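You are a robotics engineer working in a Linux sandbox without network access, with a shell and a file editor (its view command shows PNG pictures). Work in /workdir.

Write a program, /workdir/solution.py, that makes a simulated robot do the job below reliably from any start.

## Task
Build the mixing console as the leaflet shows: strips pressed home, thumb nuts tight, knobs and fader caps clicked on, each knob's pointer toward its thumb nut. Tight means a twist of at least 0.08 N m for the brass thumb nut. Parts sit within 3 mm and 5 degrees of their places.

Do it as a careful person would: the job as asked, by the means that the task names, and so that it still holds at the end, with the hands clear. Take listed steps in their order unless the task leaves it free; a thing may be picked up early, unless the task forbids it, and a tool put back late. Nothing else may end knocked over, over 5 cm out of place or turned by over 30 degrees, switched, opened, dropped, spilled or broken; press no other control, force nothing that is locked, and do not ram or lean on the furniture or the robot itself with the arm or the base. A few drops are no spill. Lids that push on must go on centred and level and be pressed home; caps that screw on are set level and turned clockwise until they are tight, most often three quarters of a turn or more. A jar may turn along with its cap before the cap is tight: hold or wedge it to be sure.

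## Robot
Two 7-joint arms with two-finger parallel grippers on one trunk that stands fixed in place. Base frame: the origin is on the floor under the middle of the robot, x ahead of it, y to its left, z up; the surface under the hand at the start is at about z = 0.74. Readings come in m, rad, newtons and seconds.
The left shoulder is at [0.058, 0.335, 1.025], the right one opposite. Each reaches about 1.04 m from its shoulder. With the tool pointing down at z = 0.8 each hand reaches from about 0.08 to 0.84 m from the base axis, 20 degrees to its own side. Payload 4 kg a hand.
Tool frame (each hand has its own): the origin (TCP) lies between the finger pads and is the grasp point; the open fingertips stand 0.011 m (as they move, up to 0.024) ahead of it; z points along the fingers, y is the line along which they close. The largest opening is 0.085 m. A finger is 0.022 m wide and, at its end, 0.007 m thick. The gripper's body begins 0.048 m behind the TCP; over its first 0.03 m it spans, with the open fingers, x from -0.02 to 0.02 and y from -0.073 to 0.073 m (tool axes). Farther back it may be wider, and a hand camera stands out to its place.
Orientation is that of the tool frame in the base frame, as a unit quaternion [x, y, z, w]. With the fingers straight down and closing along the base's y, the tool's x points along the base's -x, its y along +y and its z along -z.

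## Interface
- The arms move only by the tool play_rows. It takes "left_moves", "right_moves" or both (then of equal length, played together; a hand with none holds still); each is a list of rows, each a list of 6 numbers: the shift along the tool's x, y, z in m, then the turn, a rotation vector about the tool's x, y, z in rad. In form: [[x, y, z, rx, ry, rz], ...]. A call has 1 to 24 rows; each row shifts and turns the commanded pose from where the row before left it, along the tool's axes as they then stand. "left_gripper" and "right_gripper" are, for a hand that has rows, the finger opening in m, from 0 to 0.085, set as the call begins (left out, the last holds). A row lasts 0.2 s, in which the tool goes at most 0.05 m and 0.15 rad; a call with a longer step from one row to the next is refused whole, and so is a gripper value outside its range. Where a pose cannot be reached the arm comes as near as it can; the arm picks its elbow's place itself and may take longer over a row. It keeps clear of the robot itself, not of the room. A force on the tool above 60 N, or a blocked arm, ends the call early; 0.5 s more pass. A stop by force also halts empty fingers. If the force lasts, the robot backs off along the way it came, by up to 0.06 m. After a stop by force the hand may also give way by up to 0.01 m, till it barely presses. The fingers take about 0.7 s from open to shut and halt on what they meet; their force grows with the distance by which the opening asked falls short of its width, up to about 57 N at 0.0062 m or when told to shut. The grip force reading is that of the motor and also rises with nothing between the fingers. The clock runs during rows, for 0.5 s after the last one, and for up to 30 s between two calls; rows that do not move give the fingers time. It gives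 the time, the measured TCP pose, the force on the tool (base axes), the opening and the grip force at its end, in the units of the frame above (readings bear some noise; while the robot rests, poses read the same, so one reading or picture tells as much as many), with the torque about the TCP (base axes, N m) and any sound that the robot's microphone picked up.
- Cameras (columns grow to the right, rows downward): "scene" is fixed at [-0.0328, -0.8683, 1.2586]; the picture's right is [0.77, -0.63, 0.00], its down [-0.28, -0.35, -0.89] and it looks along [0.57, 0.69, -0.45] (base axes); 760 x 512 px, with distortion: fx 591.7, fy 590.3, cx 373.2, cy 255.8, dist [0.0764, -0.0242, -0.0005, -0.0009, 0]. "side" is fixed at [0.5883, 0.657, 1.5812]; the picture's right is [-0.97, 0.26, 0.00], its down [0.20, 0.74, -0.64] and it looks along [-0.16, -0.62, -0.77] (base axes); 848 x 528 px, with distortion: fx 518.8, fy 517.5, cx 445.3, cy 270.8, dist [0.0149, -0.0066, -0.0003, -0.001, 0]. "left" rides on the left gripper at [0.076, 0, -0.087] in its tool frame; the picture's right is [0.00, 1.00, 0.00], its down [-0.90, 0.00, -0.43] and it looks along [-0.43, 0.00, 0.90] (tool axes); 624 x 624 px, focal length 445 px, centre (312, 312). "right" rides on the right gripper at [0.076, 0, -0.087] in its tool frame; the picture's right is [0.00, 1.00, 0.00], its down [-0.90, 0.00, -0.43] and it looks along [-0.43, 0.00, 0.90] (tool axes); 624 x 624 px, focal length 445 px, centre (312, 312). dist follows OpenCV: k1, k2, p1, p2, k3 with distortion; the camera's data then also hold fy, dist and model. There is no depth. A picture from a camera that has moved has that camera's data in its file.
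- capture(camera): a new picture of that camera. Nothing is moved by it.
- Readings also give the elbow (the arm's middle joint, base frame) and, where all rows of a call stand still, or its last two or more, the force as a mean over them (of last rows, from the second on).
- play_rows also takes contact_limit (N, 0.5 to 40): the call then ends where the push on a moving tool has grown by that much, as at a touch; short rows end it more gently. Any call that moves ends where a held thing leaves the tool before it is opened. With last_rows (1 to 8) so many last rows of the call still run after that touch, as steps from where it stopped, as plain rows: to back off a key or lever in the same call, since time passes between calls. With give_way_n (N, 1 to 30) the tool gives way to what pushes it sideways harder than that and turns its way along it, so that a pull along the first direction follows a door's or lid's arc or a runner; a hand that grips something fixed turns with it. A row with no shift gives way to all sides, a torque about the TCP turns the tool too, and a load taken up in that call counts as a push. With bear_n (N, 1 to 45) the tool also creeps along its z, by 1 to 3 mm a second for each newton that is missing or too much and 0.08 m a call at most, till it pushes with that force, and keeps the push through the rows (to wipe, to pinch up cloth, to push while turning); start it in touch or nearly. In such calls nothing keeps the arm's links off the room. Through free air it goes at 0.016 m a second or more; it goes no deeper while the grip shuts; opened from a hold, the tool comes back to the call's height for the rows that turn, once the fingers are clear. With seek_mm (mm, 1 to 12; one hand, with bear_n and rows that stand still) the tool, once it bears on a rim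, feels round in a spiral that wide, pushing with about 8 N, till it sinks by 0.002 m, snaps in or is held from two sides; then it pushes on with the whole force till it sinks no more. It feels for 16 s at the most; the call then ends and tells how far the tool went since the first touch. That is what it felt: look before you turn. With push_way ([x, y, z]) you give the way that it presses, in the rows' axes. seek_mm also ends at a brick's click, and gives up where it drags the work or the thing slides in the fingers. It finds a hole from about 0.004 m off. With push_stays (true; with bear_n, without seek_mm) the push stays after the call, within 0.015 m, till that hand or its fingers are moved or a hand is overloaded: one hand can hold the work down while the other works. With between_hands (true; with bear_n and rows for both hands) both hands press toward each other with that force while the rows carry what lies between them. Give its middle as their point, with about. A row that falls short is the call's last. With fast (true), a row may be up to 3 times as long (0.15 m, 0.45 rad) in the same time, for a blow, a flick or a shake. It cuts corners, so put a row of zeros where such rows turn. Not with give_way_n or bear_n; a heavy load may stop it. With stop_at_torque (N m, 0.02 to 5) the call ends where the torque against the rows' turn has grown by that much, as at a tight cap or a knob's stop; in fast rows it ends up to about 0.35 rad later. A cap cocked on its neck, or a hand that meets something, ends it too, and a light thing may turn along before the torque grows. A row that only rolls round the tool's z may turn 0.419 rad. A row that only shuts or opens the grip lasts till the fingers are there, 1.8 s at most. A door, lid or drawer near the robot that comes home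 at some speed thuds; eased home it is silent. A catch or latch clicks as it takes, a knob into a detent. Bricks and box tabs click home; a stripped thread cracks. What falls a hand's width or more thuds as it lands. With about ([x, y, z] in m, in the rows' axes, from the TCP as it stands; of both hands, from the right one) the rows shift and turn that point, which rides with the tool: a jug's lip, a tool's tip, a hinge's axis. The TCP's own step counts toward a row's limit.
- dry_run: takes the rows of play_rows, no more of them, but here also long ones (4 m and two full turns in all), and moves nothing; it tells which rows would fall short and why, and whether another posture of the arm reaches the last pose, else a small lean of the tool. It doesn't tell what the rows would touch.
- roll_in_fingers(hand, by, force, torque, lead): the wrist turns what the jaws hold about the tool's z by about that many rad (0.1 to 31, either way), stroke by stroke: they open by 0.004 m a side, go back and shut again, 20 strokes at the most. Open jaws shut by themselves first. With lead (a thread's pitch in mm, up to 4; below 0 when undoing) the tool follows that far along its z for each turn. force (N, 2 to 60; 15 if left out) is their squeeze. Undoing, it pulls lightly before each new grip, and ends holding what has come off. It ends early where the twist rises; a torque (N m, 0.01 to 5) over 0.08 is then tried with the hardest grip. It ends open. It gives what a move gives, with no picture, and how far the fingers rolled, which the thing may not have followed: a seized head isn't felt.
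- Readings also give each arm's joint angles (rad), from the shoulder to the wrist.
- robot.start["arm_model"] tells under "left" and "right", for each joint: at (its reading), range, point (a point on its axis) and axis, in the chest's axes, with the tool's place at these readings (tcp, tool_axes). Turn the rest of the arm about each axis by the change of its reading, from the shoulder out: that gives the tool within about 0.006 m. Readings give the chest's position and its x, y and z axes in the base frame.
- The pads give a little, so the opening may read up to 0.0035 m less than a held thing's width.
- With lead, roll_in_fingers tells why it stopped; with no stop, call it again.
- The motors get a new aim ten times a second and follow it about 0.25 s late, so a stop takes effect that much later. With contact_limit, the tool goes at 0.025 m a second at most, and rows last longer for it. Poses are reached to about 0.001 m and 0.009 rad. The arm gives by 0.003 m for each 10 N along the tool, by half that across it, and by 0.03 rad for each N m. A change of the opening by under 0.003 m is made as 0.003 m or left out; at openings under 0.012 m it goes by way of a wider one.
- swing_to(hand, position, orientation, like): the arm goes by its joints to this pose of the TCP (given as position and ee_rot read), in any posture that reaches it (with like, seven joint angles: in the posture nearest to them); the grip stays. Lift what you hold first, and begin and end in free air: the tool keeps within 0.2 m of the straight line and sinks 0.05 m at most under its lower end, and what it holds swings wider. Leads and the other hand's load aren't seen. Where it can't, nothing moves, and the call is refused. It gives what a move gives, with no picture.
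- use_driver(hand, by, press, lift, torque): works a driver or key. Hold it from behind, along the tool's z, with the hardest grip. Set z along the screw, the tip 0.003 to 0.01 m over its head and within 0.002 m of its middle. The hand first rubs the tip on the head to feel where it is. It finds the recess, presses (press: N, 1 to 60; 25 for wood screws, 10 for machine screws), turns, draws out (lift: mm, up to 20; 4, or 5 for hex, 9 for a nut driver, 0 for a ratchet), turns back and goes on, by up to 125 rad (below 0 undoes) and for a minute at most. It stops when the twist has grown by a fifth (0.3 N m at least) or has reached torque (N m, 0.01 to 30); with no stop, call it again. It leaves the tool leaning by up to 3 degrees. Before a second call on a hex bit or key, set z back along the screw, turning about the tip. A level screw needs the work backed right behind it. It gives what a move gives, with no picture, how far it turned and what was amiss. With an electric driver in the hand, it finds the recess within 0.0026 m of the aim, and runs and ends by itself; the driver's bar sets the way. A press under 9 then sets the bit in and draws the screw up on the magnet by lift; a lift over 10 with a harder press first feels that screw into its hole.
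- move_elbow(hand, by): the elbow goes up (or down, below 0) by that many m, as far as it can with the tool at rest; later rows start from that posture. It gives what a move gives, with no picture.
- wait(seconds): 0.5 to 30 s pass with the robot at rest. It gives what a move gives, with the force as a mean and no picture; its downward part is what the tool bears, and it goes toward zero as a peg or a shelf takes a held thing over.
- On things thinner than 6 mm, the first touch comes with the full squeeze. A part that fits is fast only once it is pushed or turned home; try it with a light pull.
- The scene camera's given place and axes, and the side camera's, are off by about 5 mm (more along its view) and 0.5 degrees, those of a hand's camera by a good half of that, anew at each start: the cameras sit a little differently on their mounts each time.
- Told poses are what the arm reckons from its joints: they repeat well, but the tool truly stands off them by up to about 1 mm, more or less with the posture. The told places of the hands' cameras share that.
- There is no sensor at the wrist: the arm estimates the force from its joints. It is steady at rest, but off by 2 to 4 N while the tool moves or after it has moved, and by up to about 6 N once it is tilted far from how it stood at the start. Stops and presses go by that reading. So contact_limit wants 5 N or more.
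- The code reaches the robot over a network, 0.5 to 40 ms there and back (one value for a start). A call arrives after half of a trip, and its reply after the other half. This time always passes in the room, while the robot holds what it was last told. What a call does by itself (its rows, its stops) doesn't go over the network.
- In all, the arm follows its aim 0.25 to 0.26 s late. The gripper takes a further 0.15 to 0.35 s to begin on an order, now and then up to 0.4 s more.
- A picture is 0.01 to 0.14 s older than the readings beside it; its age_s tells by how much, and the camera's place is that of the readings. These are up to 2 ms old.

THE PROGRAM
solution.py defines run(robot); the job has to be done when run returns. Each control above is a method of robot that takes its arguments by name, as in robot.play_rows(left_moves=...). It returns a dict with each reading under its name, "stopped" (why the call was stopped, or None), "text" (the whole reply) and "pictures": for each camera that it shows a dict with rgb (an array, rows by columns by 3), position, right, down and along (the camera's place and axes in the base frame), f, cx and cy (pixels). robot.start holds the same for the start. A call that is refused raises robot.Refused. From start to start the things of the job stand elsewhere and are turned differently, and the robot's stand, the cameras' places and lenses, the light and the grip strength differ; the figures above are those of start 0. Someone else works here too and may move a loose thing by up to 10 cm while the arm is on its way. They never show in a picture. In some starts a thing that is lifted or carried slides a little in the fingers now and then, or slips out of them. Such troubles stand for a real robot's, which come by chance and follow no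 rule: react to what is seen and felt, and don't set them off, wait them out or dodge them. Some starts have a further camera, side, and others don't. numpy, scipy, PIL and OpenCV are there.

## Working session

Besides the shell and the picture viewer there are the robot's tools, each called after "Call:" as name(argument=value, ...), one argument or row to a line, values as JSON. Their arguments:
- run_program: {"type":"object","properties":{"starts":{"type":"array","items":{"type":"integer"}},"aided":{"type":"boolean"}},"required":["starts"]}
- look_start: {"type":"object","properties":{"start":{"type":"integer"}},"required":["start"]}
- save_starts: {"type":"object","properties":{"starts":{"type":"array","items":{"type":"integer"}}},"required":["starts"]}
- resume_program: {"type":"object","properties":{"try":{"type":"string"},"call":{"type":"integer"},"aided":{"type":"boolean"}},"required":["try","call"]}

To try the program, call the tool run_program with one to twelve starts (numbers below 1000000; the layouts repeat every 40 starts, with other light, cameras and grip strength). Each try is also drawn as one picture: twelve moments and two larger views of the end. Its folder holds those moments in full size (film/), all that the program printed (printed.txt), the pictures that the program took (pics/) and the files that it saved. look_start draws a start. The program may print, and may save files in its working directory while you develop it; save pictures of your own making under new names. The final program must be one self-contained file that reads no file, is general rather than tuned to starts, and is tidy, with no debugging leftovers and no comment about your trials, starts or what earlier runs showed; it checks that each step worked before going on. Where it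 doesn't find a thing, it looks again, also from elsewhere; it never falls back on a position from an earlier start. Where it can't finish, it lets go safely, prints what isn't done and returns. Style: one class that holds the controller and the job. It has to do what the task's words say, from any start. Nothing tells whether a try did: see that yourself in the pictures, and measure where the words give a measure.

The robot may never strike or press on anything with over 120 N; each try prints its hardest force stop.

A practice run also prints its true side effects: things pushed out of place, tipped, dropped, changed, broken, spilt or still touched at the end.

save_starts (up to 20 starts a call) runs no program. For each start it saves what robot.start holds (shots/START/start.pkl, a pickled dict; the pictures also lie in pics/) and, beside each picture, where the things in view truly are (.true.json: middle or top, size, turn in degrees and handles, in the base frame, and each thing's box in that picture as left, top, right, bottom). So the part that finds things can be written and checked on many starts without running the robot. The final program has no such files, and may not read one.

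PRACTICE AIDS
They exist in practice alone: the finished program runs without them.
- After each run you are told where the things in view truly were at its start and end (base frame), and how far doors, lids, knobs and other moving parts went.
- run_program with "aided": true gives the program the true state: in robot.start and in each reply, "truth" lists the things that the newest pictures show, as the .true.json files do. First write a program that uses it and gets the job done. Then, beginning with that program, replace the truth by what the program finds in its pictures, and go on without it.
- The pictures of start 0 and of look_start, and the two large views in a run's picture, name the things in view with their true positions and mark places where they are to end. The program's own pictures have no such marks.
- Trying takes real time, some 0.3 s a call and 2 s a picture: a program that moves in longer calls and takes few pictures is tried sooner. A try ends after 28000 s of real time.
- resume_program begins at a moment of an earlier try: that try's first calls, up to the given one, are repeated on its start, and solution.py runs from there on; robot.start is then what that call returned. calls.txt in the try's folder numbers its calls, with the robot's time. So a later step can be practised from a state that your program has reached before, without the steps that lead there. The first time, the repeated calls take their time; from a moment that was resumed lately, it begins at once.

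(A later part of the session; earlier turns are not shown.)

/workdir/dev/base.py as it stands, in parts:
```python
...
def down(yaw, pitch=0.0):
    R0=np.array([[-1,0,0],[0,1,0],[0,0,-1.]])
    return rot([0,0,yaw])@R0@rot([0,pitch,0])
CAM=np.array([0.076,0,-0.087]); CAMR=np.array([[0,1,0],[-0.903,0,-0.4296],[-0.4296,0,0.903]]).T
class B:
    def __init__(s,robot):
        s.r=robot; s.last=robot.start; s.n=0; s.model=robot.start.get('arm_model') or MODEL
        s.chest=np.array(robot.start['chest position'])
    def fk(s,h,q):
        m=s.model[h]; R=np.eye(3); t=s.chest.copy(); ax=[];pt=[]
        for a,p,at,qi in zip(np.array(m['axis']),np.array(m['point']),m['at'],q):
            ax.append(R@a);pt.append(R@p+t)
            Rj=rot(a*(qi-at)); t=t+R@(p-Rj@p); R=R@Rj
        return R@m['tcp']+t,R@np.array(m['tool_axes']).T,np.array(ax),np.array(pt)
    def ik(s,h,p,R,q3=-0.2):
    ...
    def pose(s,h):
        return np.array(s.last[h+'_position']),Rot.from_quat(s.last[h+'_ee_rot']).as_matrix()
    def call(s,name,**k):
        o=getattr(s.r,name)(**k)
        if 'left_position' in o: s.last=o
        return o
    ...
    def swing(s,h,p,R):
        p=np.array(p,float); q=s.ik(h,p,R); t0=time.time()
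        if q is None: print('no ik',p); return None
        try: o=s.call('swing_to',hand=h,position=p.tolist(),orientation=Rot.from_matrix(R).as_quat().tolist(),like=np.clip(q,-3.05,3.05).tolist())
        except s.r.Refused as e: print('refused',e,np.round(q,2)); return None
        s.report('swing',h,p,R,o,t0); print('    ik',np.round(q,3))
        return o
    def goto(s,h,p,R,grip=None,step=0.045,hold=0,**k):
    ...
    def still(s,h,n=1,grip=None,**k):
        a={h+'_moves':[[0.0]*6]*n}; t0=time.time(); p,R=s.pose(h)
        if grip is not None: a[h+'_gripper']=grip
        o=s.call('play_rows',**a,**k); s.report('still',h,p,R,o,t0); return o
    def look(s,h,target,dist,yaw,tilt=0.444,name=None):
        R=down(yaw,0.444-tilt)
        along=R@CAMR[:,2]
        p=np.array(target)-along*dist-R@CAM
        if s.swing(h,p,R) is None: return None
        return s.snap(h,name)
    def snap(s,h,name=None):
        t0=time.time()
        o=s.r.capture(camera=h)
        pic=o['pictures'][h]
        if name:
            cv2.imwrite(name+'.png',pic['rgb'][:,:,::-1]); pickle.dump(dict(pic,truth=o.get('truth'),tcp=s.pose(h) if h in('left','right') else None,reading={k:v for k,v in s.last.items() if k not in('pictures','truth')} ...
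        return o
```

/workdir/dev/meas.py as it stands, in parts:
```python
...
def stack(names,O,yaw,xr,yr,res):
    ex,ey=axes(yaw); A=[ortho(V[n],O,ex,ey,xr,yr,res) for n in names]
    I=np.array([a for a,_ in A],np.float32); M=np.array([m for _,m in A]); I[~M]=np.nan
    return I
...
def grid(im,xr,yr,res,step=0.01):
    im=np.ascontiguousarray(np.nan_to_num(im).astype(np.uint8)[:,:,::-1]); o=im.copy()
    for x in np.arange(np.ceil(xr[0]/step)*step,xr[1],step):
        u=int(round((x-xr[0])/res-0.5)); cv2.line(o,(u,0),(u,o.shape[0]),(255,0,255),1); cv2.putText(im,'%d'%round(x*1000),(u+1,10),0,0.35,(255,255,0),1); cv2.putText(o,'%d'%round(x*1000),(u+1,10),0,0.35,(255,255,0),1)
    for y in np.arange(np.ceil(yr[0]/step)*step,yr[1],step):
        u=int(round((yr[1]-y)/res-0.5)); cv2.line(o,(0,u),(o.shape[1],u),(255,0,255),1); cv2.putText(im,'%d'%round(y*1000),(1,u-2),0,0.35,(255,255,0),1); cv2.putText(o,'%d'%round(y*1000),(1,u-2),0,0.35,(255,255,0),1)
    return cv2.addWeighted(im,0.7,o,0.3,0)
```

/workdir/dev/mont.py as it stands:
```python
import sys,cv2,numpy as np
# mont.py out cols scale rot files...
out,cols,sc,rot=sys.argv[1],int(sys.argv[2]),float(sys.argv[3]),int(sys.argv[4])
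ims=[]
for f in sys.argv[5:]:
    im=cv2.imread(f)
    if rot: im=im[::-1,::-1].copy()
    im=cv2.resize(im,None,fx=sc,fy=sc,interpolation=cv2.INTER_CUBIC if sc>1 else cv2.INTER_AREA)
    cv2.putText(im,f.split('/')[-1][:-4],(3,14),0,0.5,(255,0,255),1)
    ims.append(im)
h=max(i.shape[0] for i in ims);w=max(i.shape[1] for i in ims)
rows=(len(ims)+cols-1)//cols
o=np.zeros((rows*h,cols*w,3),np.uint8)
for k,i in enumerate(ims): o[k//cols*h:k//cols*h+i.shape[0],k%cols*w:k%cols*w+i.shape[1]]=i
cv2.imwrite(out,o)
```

View /workdir/dev/m.png

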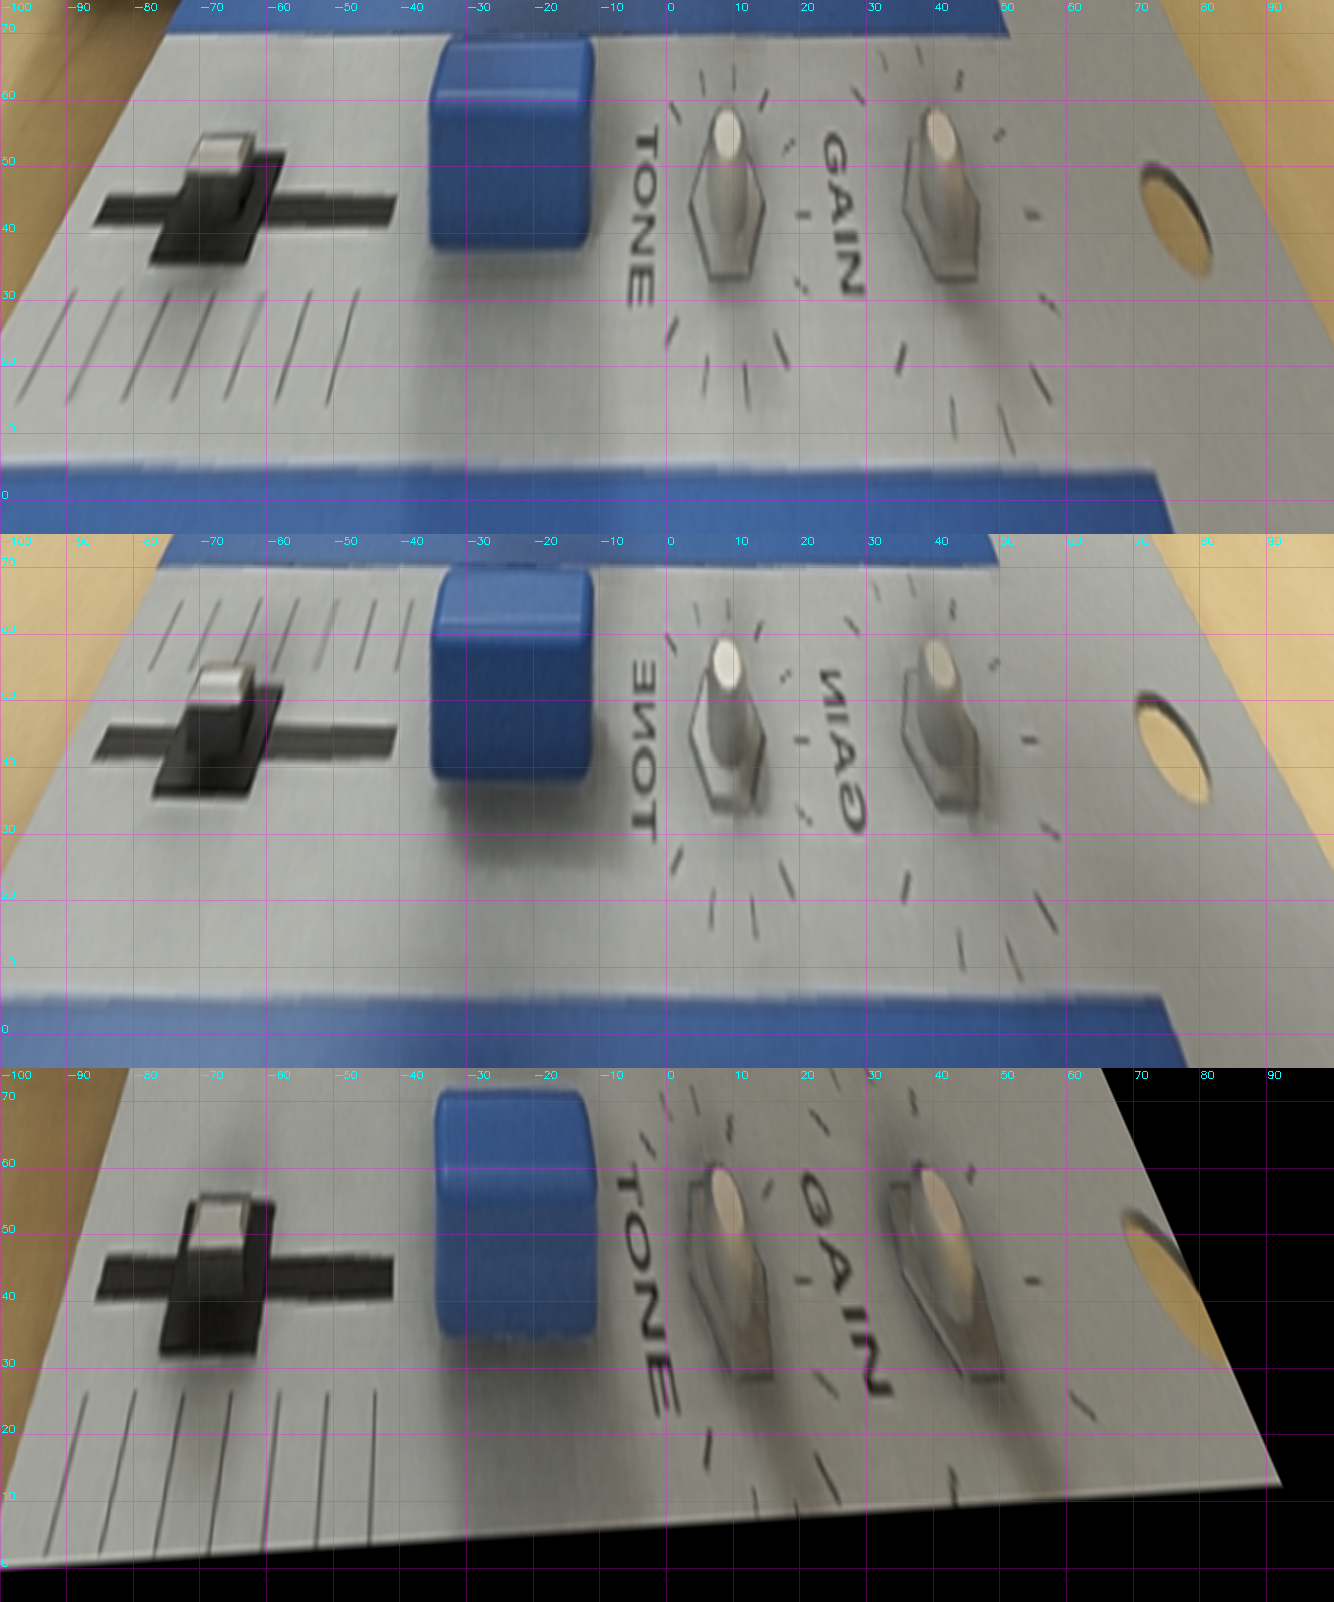

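View /workdir/dev/m2.png

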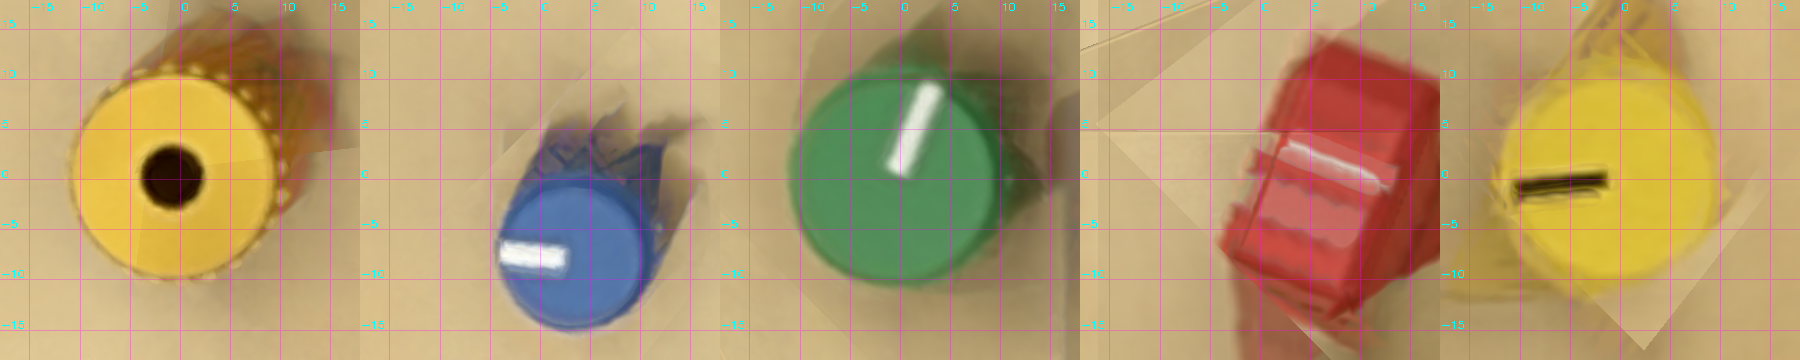

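```bash
cd /workdir; cat dev/base.py > solution.py; cat >> solution.py <<'E'
def extra(o):
    print('   >>',[l for l in o['text'].split('\n') if not l.startswith(('left_','right_','chest','time_s'))], o['right_position'],o['right_moment'])
def axes(yaw):
    a=np.radians(yaw); return np.array([np.cos(a),np.sin(a),0]),np.array([-np.sin(a),np.cos(a),0])
Z=np.array([0,0,1.])
def run(robot):
    b=B(robot); h='right'
    b.swing('left',[0.3,0.55,1.0],down(0))
    ex,ey=axes(-91); O=np.array([0.626,-0.266,0.74])-0.0005*ex-0.0004*ey
    cx,cy=axes(-89.26); C=np.array([0.587,-0.094,0.74])-0.0004*cx
    R=down(np.radians(-1)); p=O-0.023*ey+0.071*Z
    b.swing(h,p+0.06*Z,R); b.goto(h,p+0.03*Z,R,grip=0.03,hold=3); b.goto(h,p,R); b.snap(h,'a0')
    extra(b.still(h,1,0.0)); b.snap(h,'a1')
    extra(b.goto(h,p+0.075*Z,R,step=0.02,hold=3)); b.snap(h,'a2')
    S=C+0.036*cx+0.0093*cy+0.01*Z
    R=down(np.radians(0.74)); p=S-0.023*cy+0.071*Z
    extra(b.goto(h,p+0.06*Z,R,step=0.03,hold=3)); b.snap(h,'a3')
    extra(b.goto(h,p+0.02*Z,R,step=0.005,contact_limit=8)); b.snap(h,'a4')
    extra(b.goto(h,p-0.004*Z,R,step=0.003,contact_limit=8)); b.snap(h,'a5')
    for F in (10,20,30,40):
        extra(b.still(h,8,bear_n=F))
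    b.snap(h,'a6')
    extra(b.still(h,1,0.03)); b.goto(h,p+0.05*Z,R); b.snap(h,'a7')
    # nut
    p=np.array([0.5552,-0.3348,0.768]); R=down(np.radians(-90))
    b.swing(h,p+0.1*Z,R); b.goto(h,p+0.04*Z,R,grip=0.036,hold=3); b.snap(h,'b0'); b.goto(h,p,R,step=0.02)
    extra(b.still(h,1,0.0)); b.snap(h,'b1')
    b.goto(h,p+0.1*Z,R,step=0.03)
    p=S+0.076*cy+(0.043+0.028)*Z
    extra(b.goto(h,p+0.03*Z,R,hold=3)); b.snap(h,'b2')
    extra(b.goto(h,p+0.015*Z,R,hold=3))
    extra(b.goto(h,p-0.003*Z,R,step=0.002,contact_limit=6)); b.snap(h,'b3')
    for i in range(3):
        extra(b.call('roll_in_fingers',hand=h,by=12.0,force=20,torque=0.15,lead=1.0)); b.snap(h,'b4%d'%i)
    b.still(h,1,0.036)
    p1,R1=b.pose(h); b.goto(h,p1+0.06*Z,R1); b.snap(h,'b5')
    # knob
    p=np.array([0.4465,-0.189,0.768]); R=down(np.radians(68))
    b.swing(h,p+0.12*Z,R); b.goto(h,p+0.04*Z,R,grip=0.036,hold=3); b.snap(h,'c0'); b.goto(h,p,R,step=0.02)
    extra(b.still(h,1,0.0)); b.snap(h,'c1')
    b.goto(h,p+0.12*Z,R,step=0.03)
    R=down(np.radians(0.74)); p=S+0.0412*cy+(0.043+0.028)*Z
    b.swing(h,p+0.06*Z,R)
    extra(b.goto(h,p+0.03*Z,R,hold=3)); b.snap(h,'c2')
    extra(b.goto(h,p+0.015*Z,R,hold=3))
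    extra(b.goto(h,p-0.003*Z,R,step=0.002,contact_limit=6)); b.snap(h,'c3')
    for F in (10,20,30,40):
        extra(b.still(h,8,bear_n=F))
    b.snap(h,'c4')
    b.still(h,1,0.036); b.goto(h,p+0.05*Z,R); b.snap(h,'c5')
    # cap
    p=np.array([0.4125,-0.3738,0.768]); R=down(np.radians(67))
    b.swing(h,p+0.12*Z,R); b.goto(h,p+0.04*Z,R,grip=0.03,hold=3); b.snap(h,'d0'); b.goto(h,p,R,step=0.02)
    extra(b.still(h,1,0.0)); b.snap(h,'d1')
    b.goto(h,p+0.12*Z,R,step=0.03)
    R=down(np.radians(0.74)); p=S-0.067*cy+(0.043+0.028)*Z
    b.swing(h,p+0.06*Z,R)
    extra(b.goto(h,p+0.03*Z,R,hold=3)); b.snap(h,'d2')
    extra(b.goto(h,p+0.015*Z,R,hold=3))
    extra(b.goto(h,p-0.003*Z,R,step=0.002,contact_limit=6)); b.snap(h,'d3')
    for F in (10,20,30,40):
        extra(b.still(h,8,bear_n=F))
    b.snap(h,'d4')
    b.still(h,1,0.036); b.goto(h,p+0.05*Z,R); b.snap(h,'d5')
    b.look(h,S+0.05*Z,0.2,np.pi/2,0.8,'e0')
E
```

```text
(no output)
```

Call:
run_program(
  starts=[0],
)

```text
start 0: the program ran to its end; ended at 329 s after 88 calls; force stops 0; side effects: none; picture: runs/006_start0/film.png
truly, at the start (base frame, m): console frame middle [0.587, -0.094, 0.772], turned -89.0 degrees; red channel strip middle [0.434, -0.517, 0.76], turned 179.0 degrees; yellow channel strip middle [0.63, 0.101, 0.772], turned -89.0 degrees; green channel strip middle [0.419, 0.052, 0.76], turned 1.0 degrees; blue channel strip middle [0.626, -0.266, 0.772], turned -91.0 degrees; brass thumb nut middle [0.728, -0.361, 0.747], turned 172.0 degrees; brass thumb nut middle [0.556, -0.335, 0.747], turned -86.0 degrees; brass thumb nut middle [0.719, 0.194, 0.747], turned 16.0 degrees; brass thumb nut middle [0.614, 0.281, 0.747], turned 91.0 degrees; large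 red knob middle [0.436, 0.41, 0.749], turned -125.0 degrees; large yellow knob middle [0.519, -0.476, 0.749], turned 96.0 degrees; large green knob middle [0.447, -0.189, 0.749], turned -22.0 degrees; large blue knob middle [0.428, 0.354, 0.749], turned 124.0 degrees; small red knob middle [0.4, 0.23, 0.749], turned 87.0 degrees; small yellow knob middle [0.654, -0.451, 0.749], turned 99.0 degrees; small green knob middle [0.594, -0.529, 0.749], turned -52.0 degrees
truly, at the end (base frame, m): console frame middle [0.587, -0.094, 0.772], turned -89.0 degrees; red channel strip middle [0.434, -0.517, 0.76], turned 179.0 degrees; yellow channel strip middle [0.63, 0.101, 0.772], turned -89.0 degrees; green channel strip middle [0.419, 0.052, 0.76], turned 1.0 degrees; blue channel strip middle [0.596, -0.13, 0.783], turned -90.0 degrees; brass thumb nut middle [0.728, -0.361, 0.747], turned 172.0 degrees; brass thumb nut middle [0.672, -0.128, 0.801], turned 6.0 degrees; brass thumb nut middle [0.719, 0.194, 0.747], turned 16.0 degrees; brass thumb nut middle [0.614, 0.281, 0.747], turned 91.0 degrees; large red knob middle [0.436, 0.41, 0.749], turned -125.0 degrees; large yellow knob middle [0.519, -0.476, 0.749], turned 96.0 degrees; large green knob middle [0.637, -0.129, 0.804], turned -90.0 degrees; large blue knob middle [0.428, 0.354, 0.749], turned 124.0 degrees; small red knob middle [0.4, 0.23, 0.749], turned 87.0 degrees; small yellow knob middle [0.654, -0.451, 0.749], turned 99.0 degrees; small green knob middle [0.594, -0.529, 0.749], turned -52.0 degrees
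z of: [6.283, -1.047]"] [0.5298, -0.1309, 0.8362] [0.06, -0.14, 0.13]
goto right [ 0.5298 -0.1303  0.818 ] err [ 0.  -0.2  4.7] [-0.11 -0.23 -0.17] stopped in row 10 (right hand): the force on the tool changed by as much as was asked; the commanded pose now lies on the row's line, as far along as the tool got [0.262, 0.733, -0.227, 1.581, 0.206, 0.85, 2.583] F [-0.6, -1.0, 1.0] w 0.0141 56.3 t 304.9 real 3.1
   >> ["right joints allow a turn about the tool's z of: [6.283, -1.047]", "stopped in row 10 (right hand): the force on the tool changed by as much as was asked; the commanded pose now lies on the row's line, as far along as the tool got"] [0.5298, -0.1305, 0.8227] [0.26, -0.07, 0.08]
still right [ 0.5298 -0.1305  0.8227] err [0.3 0.2 0. ] [ 0.12 -0.23  0.  ] None [0.262, 0.733, -0.227, 1.583, 0.208, 0.845, 2.581] F [-3.0, -2.4, 9.6] w 0.0141 57.1 t 307.1 real 3.1
   >> ["right joints allow a turn about the tool's z of: [6.283, -1.047]"] [0.5301, -0.1303, 0.8227] [0.26, -0.04, 0.09]
still right [ 0.5301 -0.1303  0.8227] err [0.2 0.1 0. ] [0. 0. 0.] None [0.26, 0.733, -0.229, 1.583, 0.209, 0.845, 2.581] F [-5.9, -4.0, 18.7] w 0.0141 56.2 t 309.2 real 3.5
   >> ["right joints allow a turn about the tool's z of: [6.283, -1.047]"] [0.5303, -0.1302, 0.8227] [0.24, 0.06, 0.08]
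still right [ 0.5303 -0.1302  0.8227] err [0.  0.1 0. ] [ 0.   -0.   -0.11] None [0.26, 0.733, -0.23, 1.581, 0.209, 0.845, 2.58] F [-10.1, -6.1, 30.9] w 0.0141 56.2 t 311.3 real 3.2
   >> ["right joints allow a turn about the tool's z of: [6.283, -1.047]"] [0.5303, -0.1301, 0.8227] [0.21, 0.03, 0.05]
still right [ 0.5303 -0.1301  0.8227] err [0.2 0.3 0. ] [0. 0. 0.] None [0.26, 0.735, -0.23, 1.581, 0.211, 0.845, 2.578] F [-13.5, -7.9, 42.1] w 0.0141 56.7 t 313.4 real 3.7
   >> ["right joints allow a turn about the tool's z of: [6.283, -1.047]"] [0.5305, -0.1298, 0.8227] [-0.1, 0.06, 0.15]
still right [ 0.5305 -0.1298  0.8227] err [-0.1 -0.4  0. ] [0. 0. 0.] None [0.257, 0.731, -0.236, 1.585, 0.215, 0.841, 2.574] F [-0.8, 0.6, 0.7] w 0.0358 0.1 t 315.6 real 2.2
goto right [ 0.5298 -0.1303  0.871 ] err [  0.4  -0.7 -20.9] [-0.12  0.57  0.29] None [0.241, 0.702, -0.258, 1.539, 0.202, 0.937, 2.597] F [0.2, 1.5, -0.7] w 0.0358 0.1 t 316.5 real 0.8
swing right [ 0.5968 -0.1714  0.8843] err [ 0.3  0.1 -0.3] [ 0.05  0.11 -0.15] None [-0.002, 0.723, -0.164, 1.424, -0.297, 0.981, -1.529] F [1.0, -1.6, -0.4] w 0.0358 0.1 t 329.1 real 7.1
    ik [-0.023  0.724 -0.2    1.425 -0.268  0.975 -1.547]
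```

```bash
cd /workdir/runs/006_start0; sed -E "s/\"right joints allow a turn about the tool's z of: \[[-0-9., ]*\]\",? ?//; s/\[(-?[0-9.]+, ){6}-?[0-9.]+\]//; s/the force on the tool changed by as much as was asked; the commanded pose now lies on the row's line, as far along as the tool got/TOUCH/" printed.txt | grep -v '    ik' | grep -v '>> \[\] ' | cut -c1-420; python3 ../../dev/mont.py /workdir/dev/m.png 6 0.5 0 [a-e]*.png
```

```text
swing left [0.3  0.55 1.  ] err [0.2 0.  0.4] [0.11 0.11 0.  ] None  F [0.9, -0.4, -1.2] w 0.0851 0.1 t 14.8 real 7.5
swing right [ 0.6026 -0.2651  0.871 ] err [ 0.3 -0.  -0.3] [-0.   -0.23  0.2 ] None  F [-0.6, 1.6, -0.6] w 0.0851 0.1 t 17.0 real 1.6
goto right [ 0.6026 -0.2651  0.841 ] err [-0.5  0.2  0.2] [ 0.    0.46 -0.26] None  F [0.5, -0.3, 1.6] w 0.0304 0.1 t 18.8 real 1.1
goto right [ 0.6026 -0.2651  0.811 ] err [0.4 0.4 0.2] [-0.   -0.34  0.2 ] None  F [0.5, -0.2, 0.2] w 0.0304 0.1 t 19.5 real 0.5
still right [ 0.603  -0.2647  0.8112] err [-0.4 -0.3 -0.2] [ 0.11 -0.    0.  ] None  F [-0.1, 0.1, 0.3] w 0.0067 56.7 t 20.9 real 1.1
goto right [ 0.6026 -0.2651  0.886 ] err [ 0.3 -0.7 -0.3] [-0.34  0.   -0.26] None  F [-0.6, -0.7, -2.4] w 0.0067 56.9 t 22.8 real 1.8
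goto right [ 0.5738 -0.1298  0.881 ] err [-0.2  0.4  0.6] [0.34 0.23 0.18] None  F [-0.8, -0.1, -3.1] w 0.0067 57.0 t 24.9 real 1.9
goto right [ 0.5738 -0.1298  0.841 ] err [-0.7 -0.6  0. ] [ 0.   -0.11  0.18] None  F [1.0, 0.3, -0.4] w 0.0067 56.1 t 27.4 real 2.4
goto right [ 0.5738 -0.1298  0.817 ] err [0.  0.1 5.5] [ 0.    0.   -0.28] stopped in row 9 (right hand): TOUCH  F [0.6, -0.9, -1.9] w 0.0067 56.8 t 30.0 real 2.3
   >> ["stopped in row 9 (right hand): TOUCH"] [0.5738, -0.1297, 0.8225] [0.18, 0.4, 0.15]
still right [ 0.5738 -0.1297  0.8225] err [ 0.1  0.  -0.2] [ 0.   -0.11 -0.  ] None  F [-2.1, -2.0, 7.9] w 0.0067 56.7 t 32.1 real 2.1
still right [ 0.5739 -0.1297  0.8223] err [ 0.1  0.2 -0.1] [-0.11 -0.   -0.  ] None  F [-5.5, -3.7, 18.7] w 0.0067 56.6 t 34.2 real 2.1
still right [ 0.574  -0.1295  0.8222] err [ 0.1  0.2 -0.1] [-0.11 -0.   -0.11] None  F [-7.9, -4.9, 27.1] w 0.0067 56.6 t 36.4 real 2.4
still right [ 0.5741 -0.1293  0.8221] err [-1.  -0.5 -1.1] [ 0.23 -0.23  0.  ] None  F [-15.2, -6.0, 38.5] w 0.0067 56.9 t 38.5 real 2.2
   >> ['heard: snap'] [0.5731, -0.1298, 0.821] [-0.42, 0.56, 0.22]
still right [ 0.5731 -0.1298  0.821 ] err [0.  0.  0.2] [0. 0. 0.] None  F [0.4, -0.3, 0.5] w 0.0301 0.0 t 40.4 real 1.6
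goto right [ 0.5738 -0.1298  0.871 ] err [  1.3   0.5 -23.8] [-0.12  0.46  0.18] None  F [-0.3, 0.3, 0.0] w 0.0301 0.0 t 41.3 real 0.9
swing right [ 0.5552 -0.3348  0.868 ] err [ 0.1 -0.2  0.3] [-0.    0.16 -0.  ] None  F [0.0, 0.4, -0.9] w 0.0301 0.1 t 45.5 real 2.2
goto right [ 0.5552 -0.3348  0.808 ] err [-0.4  0.2 -0.4] [ 0.08 -0.24 -0.  ] None  F [-0.1, 0.1, 0.8] w 0.0358 0.1 t 47.0 real 1.2
goto right [ 0.5552 -0.3348  0.768 ] err [ 1.  -0.4  0.2] [-0.24 -0.08 -0.  ] None  F [-0.7, 0.9, 1.9] w 0.0365 0.1 t 47.9 real 0.5
still right [ 0.5562 -0.3352  0.7682] err [-0.2  0.   0.1] [-0.08  0.08 -0.  ] None  F [0.1, -0.2, 1.2] w 0.0198 56.4 t 49.2 real 1.1
goto right [ 0.5552 -0.3348  0.868 ] err [-0.4  0.3  0.2] [-0.    0.16  0.16] None  F [0.8, 0.0, -2.7] w 0.0198 56.4 t 50.6 real 1.5
goto right [ 0.6728 -0.1285  0.851 ] err [ 0.8 -0.8  0.6] [ 0.24 -0.08 -0.16] None  F [-0.7, -0.1, 0.4] w 0.0198 56.5 t 52.9 real 2.9
goto right [ 0.6728 -0.1285  0.836 ] err [-0.2  0.1  0.2] [ 0.24 -0.08 -0.  ] None  F [0.7, 0.9, -0.1] w 0.0198 56.7 t 54.2 real 1.3
goto right [ 0.6728 -0.1285  0.818 ] err [-0.6 -0.7  9.8] [-0.08  0.24 -0.16] stopped in row 8 (right hand): TOUCH  F [0.3, 0.7, -0.1] w 0.0198 56.7 t 56.3 real 2.5
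   >> ["stopped in row 8 (right hand): TOUCH"] [0.6722, -0.1292, 0.8278] [0.07, 0.04, 0.12]
   >> ['fingers rolled: 12.008', 'strokes: 5'] [0.672, -0.1279, 0.8256] [0.02, -0.14, 0.02]
   >> ['fingers rolled: 12.008', 'strokes: 6'] [0.6731, -0.1288, 0.8237] [-0.03, -0.04, 0.04]
   >> ['fingers rolled: 12.008', 'strokes: 6'] [0.6726, -0.1284, 0.8229] [0.09, 0.07, 0.14]
still right [ 0.6726 -0.1284  0.8229] err [-0.1  0.   0. ] [0. 0. 0.] None  F [0.8, -0.2, -0.5] w 0.0358 0.1 t 222.7 real 0.6
goto right [ 0.6725 -0.1284  0.8829] err [ 0.   1.1 -0.9] [-0.24  0.22  0.  ] None  F [1.2, 0.3, -0.8] w 0.0358 0.0 t 223.6 real 0.6
swing right [ 0.4465 -0.189   0.888 ] err [0.  0.1 0. ] [-0.13  0.19 -0.02] None  F [0.9, 0.0, -1.5] w 0.0358 0.1 t 230.6 real 4.0
goto right [ 0.4465 -0.189   0.808 ] err [ 0.2 -0.5  0.1] [ 0.22 -0.13 -0.02] None  F [0.3, -0.5, -0.9] w 0.0358 0.0 t 232.1 real 0.9
goto right [ 0.4465 -0.189   0.768 ] err [ 1.2 -0.1  9. ] [-0.56 -1.62 -0.52] None  F [-4.7, -3.4, 19.7] w 0.0358 0.5 t 233.2 real 1.0
still right [ 0.4477 -0.1891  0.777 ] err [ 1.4  1.4 -2.6] [0.44 0.58 0.51] None  F [-0.6, -0.9, 14.6] w 0.0221 56.7 t 234.6 real 1.7
goto right [ 0.4465 -0.189   0.888 ] err [-0.6 -1.2 -6.2] [-0.1   0.76  0.08] None  F [0.1, 1.2, -1.0] w 0.0221 56.7 t 236.0 real 1.7
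swing right [ 0.638  -0.1289  0.881 ] err [-0.1 -0.5  0.1] [-0.    0.11 -0.05] None  F [0.2, 0.4, 0.6] w 0.0221 57.0 t 251.3 real 16.2
goto right [ 0.638  -0.1289  0.851 ] err [-0.3  0.8 -0.1] [-0.    0.11 -0.05] None  F [-0.7, 0.1, -0.3] w 0.0221 56.5 t 252.7 real 1.6
goto right [ 0.638  -0.1289  0.836 ] err [0.4 0.  3.5] [ 0.    0.   -0.05] None  F [-1.1, -0.4, 5.8] w 0.0221 56.4 t 254.0 real 1.6
goto right [ 0.638  -0.1289  0.818 ] err [ 0.4  0.  21.5] [-0.    0.11 -0.05] stopped in row 4 (right hand): TOUCH  F [-0.6, 0.5, 0.3] w 0.0221 57.0 t 255.2 real 1.6
   >> ["stopped in row 4 (right hand): TOUCH"] [0.6384, -0.1289, 0.8395] [-0.12, -0.15, 0.04]
still right [ 0.6384 -0.1289  0.8395] err [ 0.6 -0.7 -7.9] [-0.11 -0.12 -0.11] None  F [3.5, -0.8, -1.7] w 0.0221 56.7 t 257.4 real 2.7
still right [ 0.639  -0.1296  0.8316] err [ 0.2  0.3 -2. ] [-0.11 -0.34  0.  ] None  F [-3.0, -2.7, 18.9] w 0.0221 56.2 t 259.5 real 2.6
still right [ 0.6392 -0.1293  0.8296] err [ 0.2  0.2 -0.2] [-0.23 -0.12 -0.  ] None  F [-7.5, -4.1, 30.2] w 0.0221 56.7 t 261.6 real 2.7
still right [ 0.6394 -0.1291  0.8294] err [ 0.   0.  -0.1] [ 0.11 -0.11  0.12] None  F [-11.6, -6.0, 39.4] w 0.0221 56.6 t 263.7 real 2.8
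still right [ 0.6394 -0.1291  0.8293] err [-0.2  0.1  0. ] [0. 0. 0.] None  F [-0.6, 0.7, 0.2] w 0.0365 0.0 t 265.7 real 1.6
goto right [ 0.638  -0.1289  0.871 ] err [ -0.2  -0.7 -27.1] [ 0.34  0.12 -0.05] None  F [0.1, -0.2, -1.5] w 0.0365 0.0 t 266.4 real 0.7
swing right [ 0.4125 -0.3738  0.888 ] err [ 0.4 -0.1 -0.4] [-0.16  0.03  0.16] None  F [-0.8, 0.6, 0.7] w 0.0365 0.1 t 280.4 real 6.4
goto right [ 0.4125 -0.3738  0.808 ] err [-0.4  0.4  0.6] [-0.16  0.03  0.16] None  F [-0.4, -0.1, 1.1] w 0.0304 0.0 t 281.9 real 1.0
goto right [ 0.4125 -0.3738  0.768 ] err [-0.2  0.2 -0.1] [ 0.38 -0.16 -0.41] None  F [-1.4, 0.3, 0.1] w 0.0304 0.0 t 283.1 real 0.6
still right [ 0.4123 -0.3736  0.7679] err [ 0.   0.  -0.1] [0. 0. 0.] None  F [-1.4, 0.3, 0.2] w 0.0141 56.2 t 284.4 real 0.8
goto right [ 0.4125 -0.3738  0.888 ] err [0.2 0.  0.4] [-0.06  0.1   0.16] None  F [-0.4, -2.1, -2.4] w 0.0141 56.8 t 285.9 real 1.3
swing right [ 0.5298 -0.1303  0.881 ] err [-0.2 -0.1 -0.6] [-0.11 -0.12 -0.17] None  F [0.6, -1.1, 0.1] w 0.0141 56.9 t 299.7 real 11.3
goto right [ 0.5298 -0.1303  0.851 ] err [-0.2  0.5  0.4] [0.23 0.23 0.41] None  F [-0.4, 0.7, -1.3] w 0.0141 56.2 t 301.0 real 1.5
goto right [ 0.5298 -0.1303  0.836 ] err [ 0.  -0.6  0.2] [-0.11 -0.23 -0.17] None  F [-1.2, 0.6, -0.5] w 0.0141 56.8 t 302.4 real 1.3
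goto right [ 0.5298 -0.1303  0.818 ] err [ 0.  -0.2  4.7] [-0.11 -0.23 -0.17] stopped in row 10 (right hand): TOUCH  F [-0.6, -1.0, 1.0] w 0.0141 56.3 t 304.9 real 3.1
   >> ["stopped in row 10 (right hand): TOUCH"] [0.5298, -0.1305, 0.8227] [0.26, -0.07, 0.08]
still right [ 0.5298 -0.1305  0.8227] err [0.3 0.2 0. ] [ 0.12 -0.23  0.  ] None  F [-3.0, -2.4, 9.6] w 0.0141 57.1 t 307.1 real 3.1
still right [ 0.5301 -0.1303  0.8227] err [0.2 0.1 0. ] [0. 0. 0.] None  F [-5.9, -4.0, 18.7] w 0.0141 56.2 t 309.2 real 3.5
still right [ 0.5303 -0.1302  0.8227] err [0.  0.1 0. ] [ 0.   -0.   -0.11] None  F [-10.1, -6.1, 30.9] w 0.0141 56.2 t 311.3 real 3.2
still right [ 0.5303 -0.1301  0.8227] err [0.2 0.3 0. ] [0. 0. 0.] None  F [-13.5, -7.9, 42.1] w 0.0141 56.7 t 313.4 real 3.7
still right [ 0.5305 -0.1298  0.8227] err [-0.1 -0.4  0. ] [0. 0. 0.] None  F [-0.8, 0.6, 0.7] w 0.0358 0.1 t 315.6 real 2.2
goto right [ 0.5298 -0.1303  0.871 ] err [  0.4  -0.7 -20.9] [-0.12  0.57  0.29] None  F [0.2, 1.5, -0.7] w 0.0358 0.1 t 316.5 real 0.8
swing right [ 0.5968 -0.1714  0.8843] err [ 0.3  0.1 -0.3] [ 0.05  0.11 -0.15] None  F [1.0, -1.6, -0.4] w 0.0358 0.1 t 329.1 real 7.1
```

View /workdir/dev/m.png

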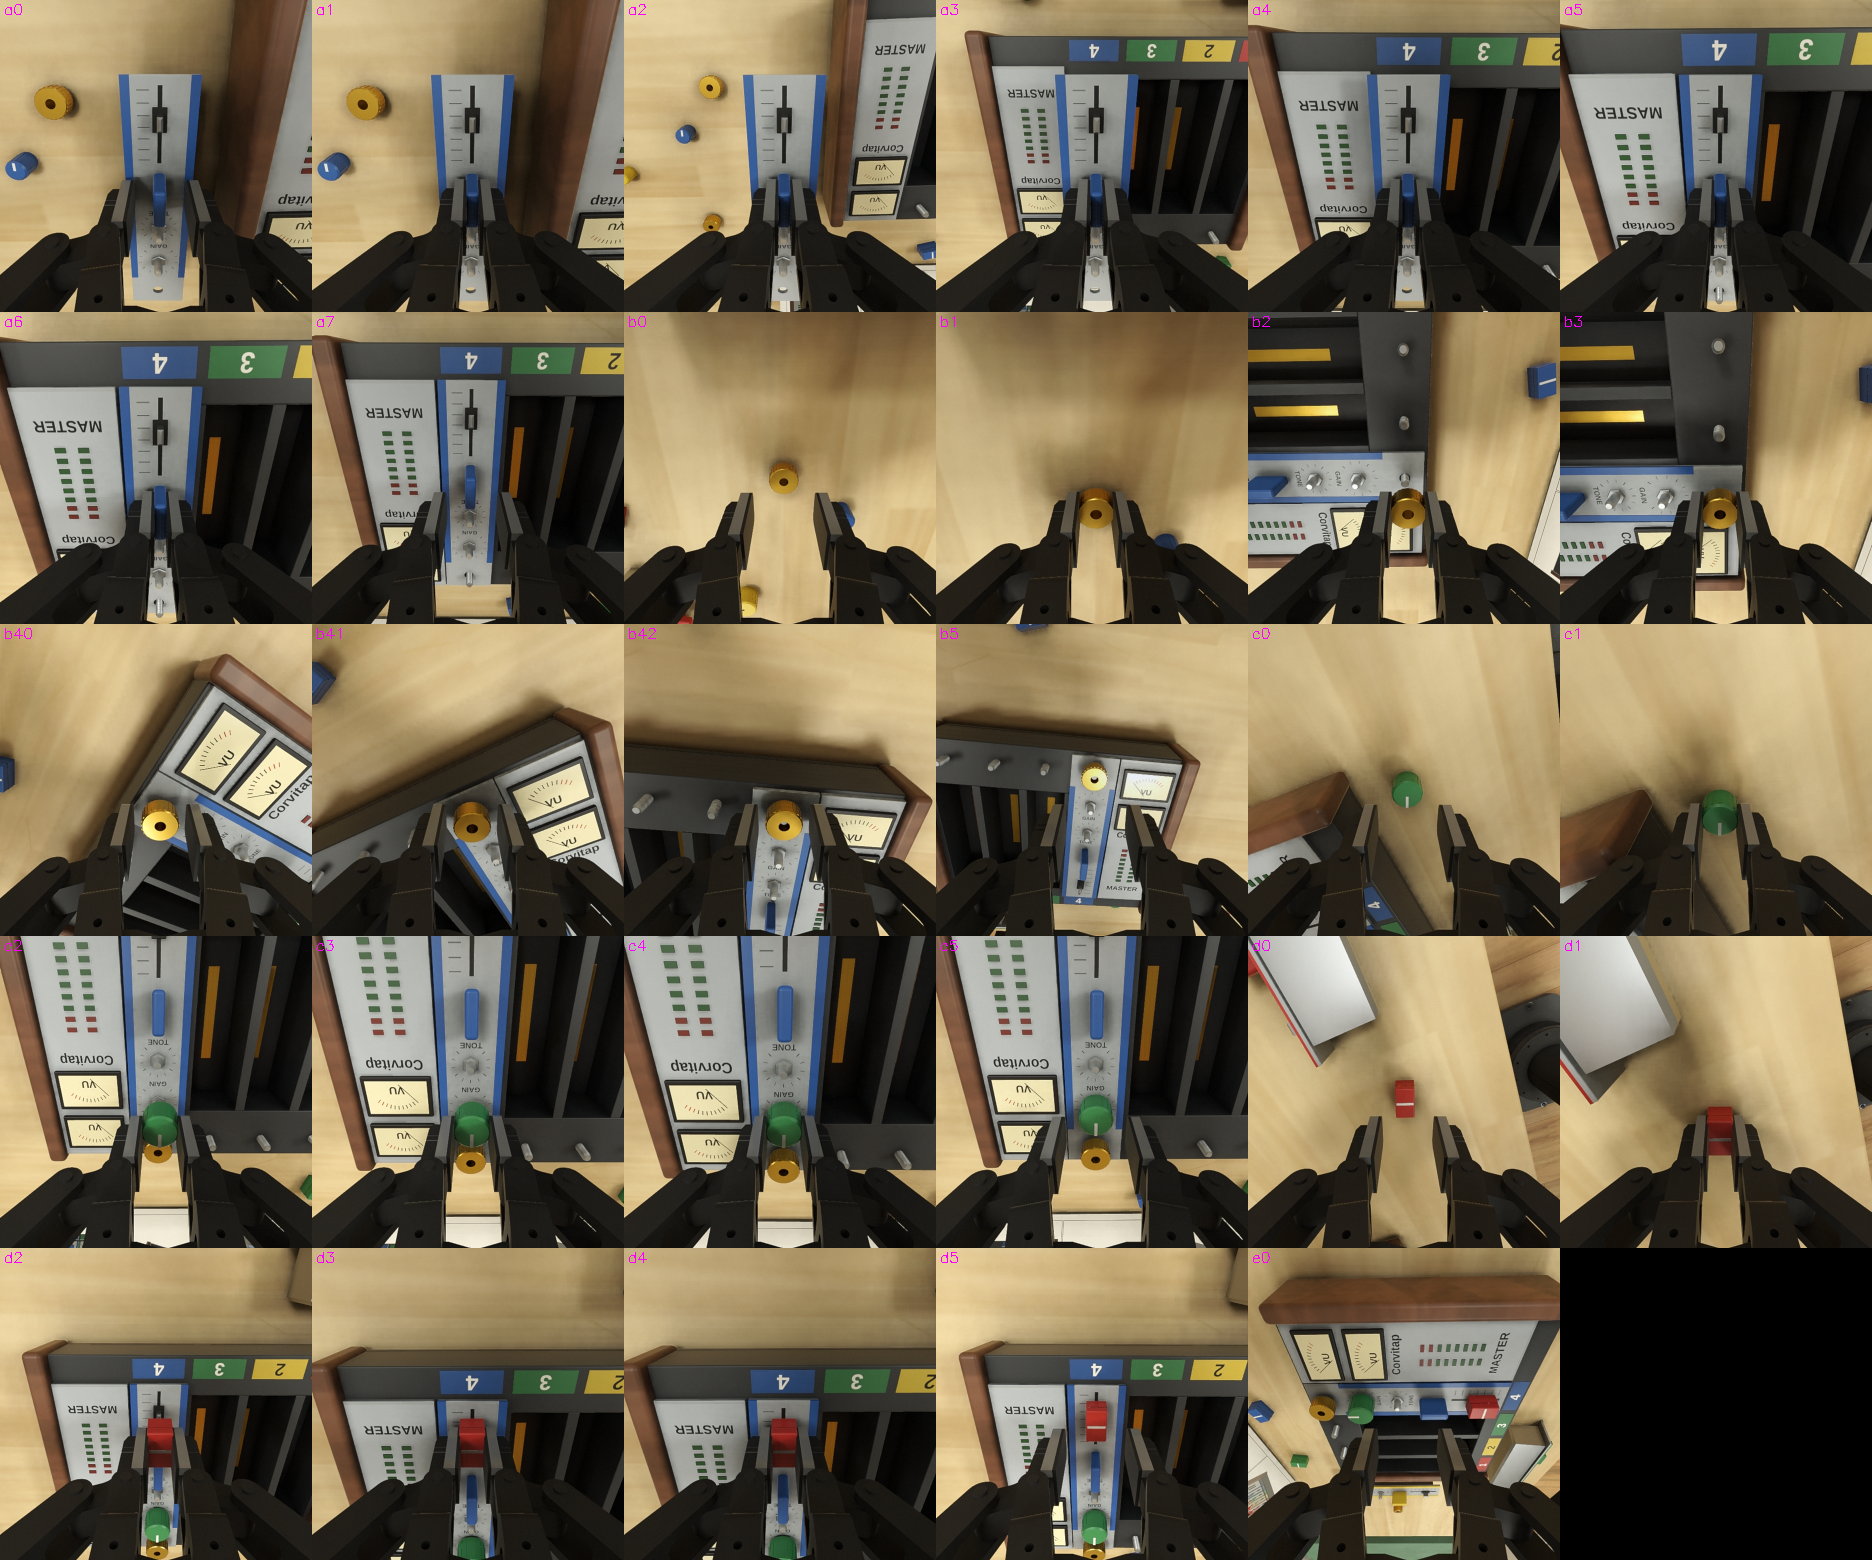

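```bash
cd /workdir; sed -n '36,46p' runs/006_start0/calls.txt; python3 - <<'E'
import pickle,re
m=pickle.load(open('shots/0/start.pkl','rb'))['arm_model']
s=open('dev/base.py').read()
if 'MODEL=' not in s:
    s=s.replace('class B:','MODEL='+repr(m)+'\nclass B:')
    s+='''
def extra(o,h='right'):
    print('   >>',[l[:150] for l in o['text'].split('\\n') if not l.startswith(('left','right','chest','time_s'))], o[h+'_position'],o[h+'_moment'],o[h+'_joint angles'][6],o['time_s'])
def axes(yaw):
    a=np.radians(yaw); return np.array([np.cos(a),np.sin(a),0]),np.array([-np.sin(a),np.cos(a),0])
Z=np.array([0,0,1.])
'''
    open('dev/base.py','w').write(s)
E
cd dev; cat > m4.py <<'E'
import warnings; warnings.filterwarnings('ignore')
from meas import *
A=[]
xr=(-0.025,0.025);yr=xr;res=0.0001
N=['v00','v01','v02','v03','v05','v06','v07','v08','v09','v13','v15']
for c in ([0.775,-0.115],[0.76,-0.11],):
    A.append(grid(np.nanmedian(stack(N,c+[0.7565],0,xr,yr,res),0),xr,yr,res,0.005))
cv2.imwrite('m2.png',np.hstack(A))
E
python3 m4.py
```

```text
36 104.0 s roll_in_fingers
37 104.0 s capture
38 162.6 s roll_in_fingers
39 162.6 s capture
40 221.8 s roll_in_fingers
41 221.8 s capture
42 222.7 s play_rows
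43 223.6 s play_rows
44 223.7 s capture
45 230.6 s swing_to
46 232.1 s play_rows
```

View /workdir/dev/m2.png

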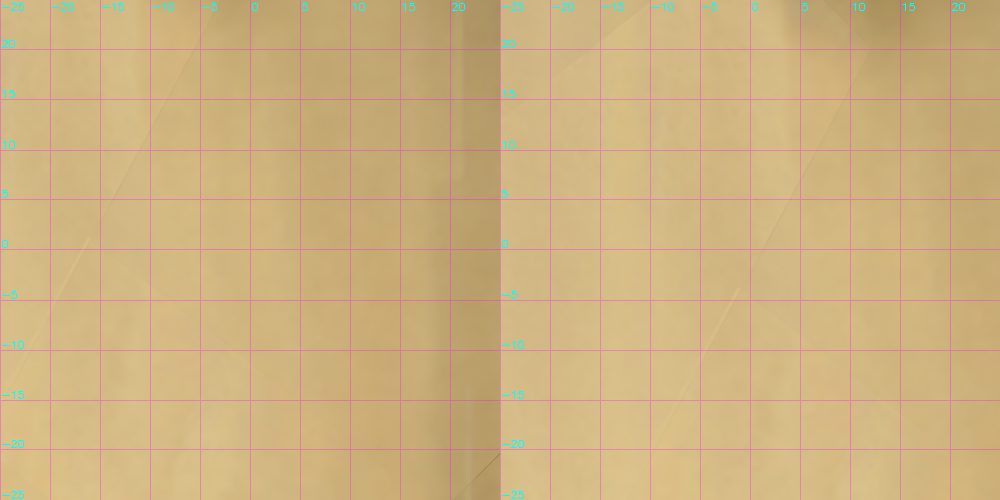

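```bash
cd /workdir/dev; cat > m4.py <<'E'
import warnings; warnings.filterwarnings('ignore')
from meas import *
xr=(-0.05,0.05);yr=xr;res=0.0002
N=['v01','v02','v03','v05','v06','v07','v09','v13','v04']
c=[0.76,-0.07]
I=stack(N,c+[0.7565],0,xr,yr,res)
b=np.nanmean((I[...,2]>I[...,0]+20)+0*I[...,0],0)>0.85
ys,xs=np.nonzero(b); print(cv2.minAreaRect(np.c_[c[0]+xr[0]+(xs+.5)*res,c[1]+yr[1]-(ys+.5)*res].astype(np.float32)*1000))
E
python3 m4.py
```

```text
((780.9312744140625, -64.83460235595703), (15.212156295776367, 22.482561111450195), 17.474592208862305)
```

```bash
cd /workdir; cat dev/base.py > solution.py; cat >> solution.py <<'E'
def run(robot):
    b=B(robot); h='right'
    cx,cy=axes(-89.26); C=np.array([0.587,-0.094,0.74])-0.0004*cx
    S=C+0.036*cx+0.0093*cy+0.01*Z
    for i in range(3):
        o=b.call('roll_in_fingers',hand=h,by=8.0,force=20,torque=0.15,lead=1.0); extra(o); print(o['text'][-500:])
        if 'rolled: 8' not in o['text']: break
    b.still(h,1,0.0)
    for i in range(3):
        o=b.call('play_rows',right_moves=[[0,0,0,0,0,0.03]]*10,stop_at_torque=0.15); extra(o); print(o['right_wrist_force'])
    b.still(h,1,0.036)
    p1,R1=b.pose(h); b.goto(h,p1+0.06*Z,R1); b.snap(h,'b5')
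    # knob
    p=np.array([0.6033,-0.3697,0.768]); R=down(np.radians(-93.5))
    R=down(np.radians(-3.5))
    b.swing(h,p+0.12*Z,R); b.goto(h,p+0.04*Z,R,grip=0.03,hold=3); b.snap(h,'c0'); b.goto(h,p,R,step=0.02)
    extra(b.still(h,1,0.0)); b.snap(h,'c1')
    b.goto(h,p+0.12*Z,R,step=0.03)
    R=down(np.radians(180.74)); p=S+0.009*cy+(0.043+0.028)*Z
    b.swing(h,p+0.06*Z,R)
    extra(b.goto(h,p+0.03*Z,R,hold=3)); b.snap(h,'c2')
    extra(b.goto(h,p+0.015*Z,R,hold=3))
    extra(b.goto(h,p-0.003*Z,R,step=0.002,contact_limit=6)); b.snap(h,'c3')
    for F in (10,20,30,40):
        extra(b.still(h,8,bear_n=F))
    b.snap(h,'c4')
    b.still(h,1,0.036); b.goto(h,p+0.05*Z,R); b.still(h,3); b.snap(h,'c5')
    # cap
    p=np.array([0.781,-0.0648,0.768]); R=down(np.radians(107.5))
    b.swing('right',[0.5,-0.4,1.0],down(0))
    h='left'
    print(b.ik('left',p,R),b.ik('right',p,R))
    h='right'
    p=np.array([0.428,0.354,0.768]); h='left'; R=down(np.radians(34))
    b.swing(h,p+0.12*Z,R); b.goto(h,p+0.04*Z,R,grip=0.04,hold=3); b.snap(h,'d0'); b.goto(h,p,R,step=0.02)
    extra(b.still(h,1,0.0),h); b.snap(h,'d1')
    b.goto(h,p+0.12*Z,R,step=0.03)
    R=down(np.radians(180.74)); p=S+0.0412*cy+(0.043+0.028)*Z
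    b.swing(h,p+0.06*Z,R)
    extra(b.goto(h,p+0.03*Z,R,hold=3),h); b.snap(h,'d2')
    extra(b.goto(h,p+0.015*Z,R,hold=3),h)
    extra(b.goto(h,p-0.003*Z,R,step=0.002,contact_limit=6),h); b.snap(h,'d3')
    for F in (10,20,30,40):
        extra(b.still(h,8,bear_n=F),h)
    b.snap(h,'d4')
    b.still(h,1,0.036); b.goto(h,p+0.05*Z,R); b.still(h,3); b.snap(h,'d5')
E
cat > dev/show.sh <<'E'
sed -E "s/\"(right|left) joints allow a turn about the tool's z of: \[[-0-9., ]*\]\",? ?//; s/\[(-?[0-9.]+, ){6}-?[0-9.]+\]//; s/the force on the tool changed by as much as was asked[^\"]* got/TOUCH/" $1/printed.txt | grep -v '    ik' | cut -c1-${2:-300}
E
```

```text
(no output)
```

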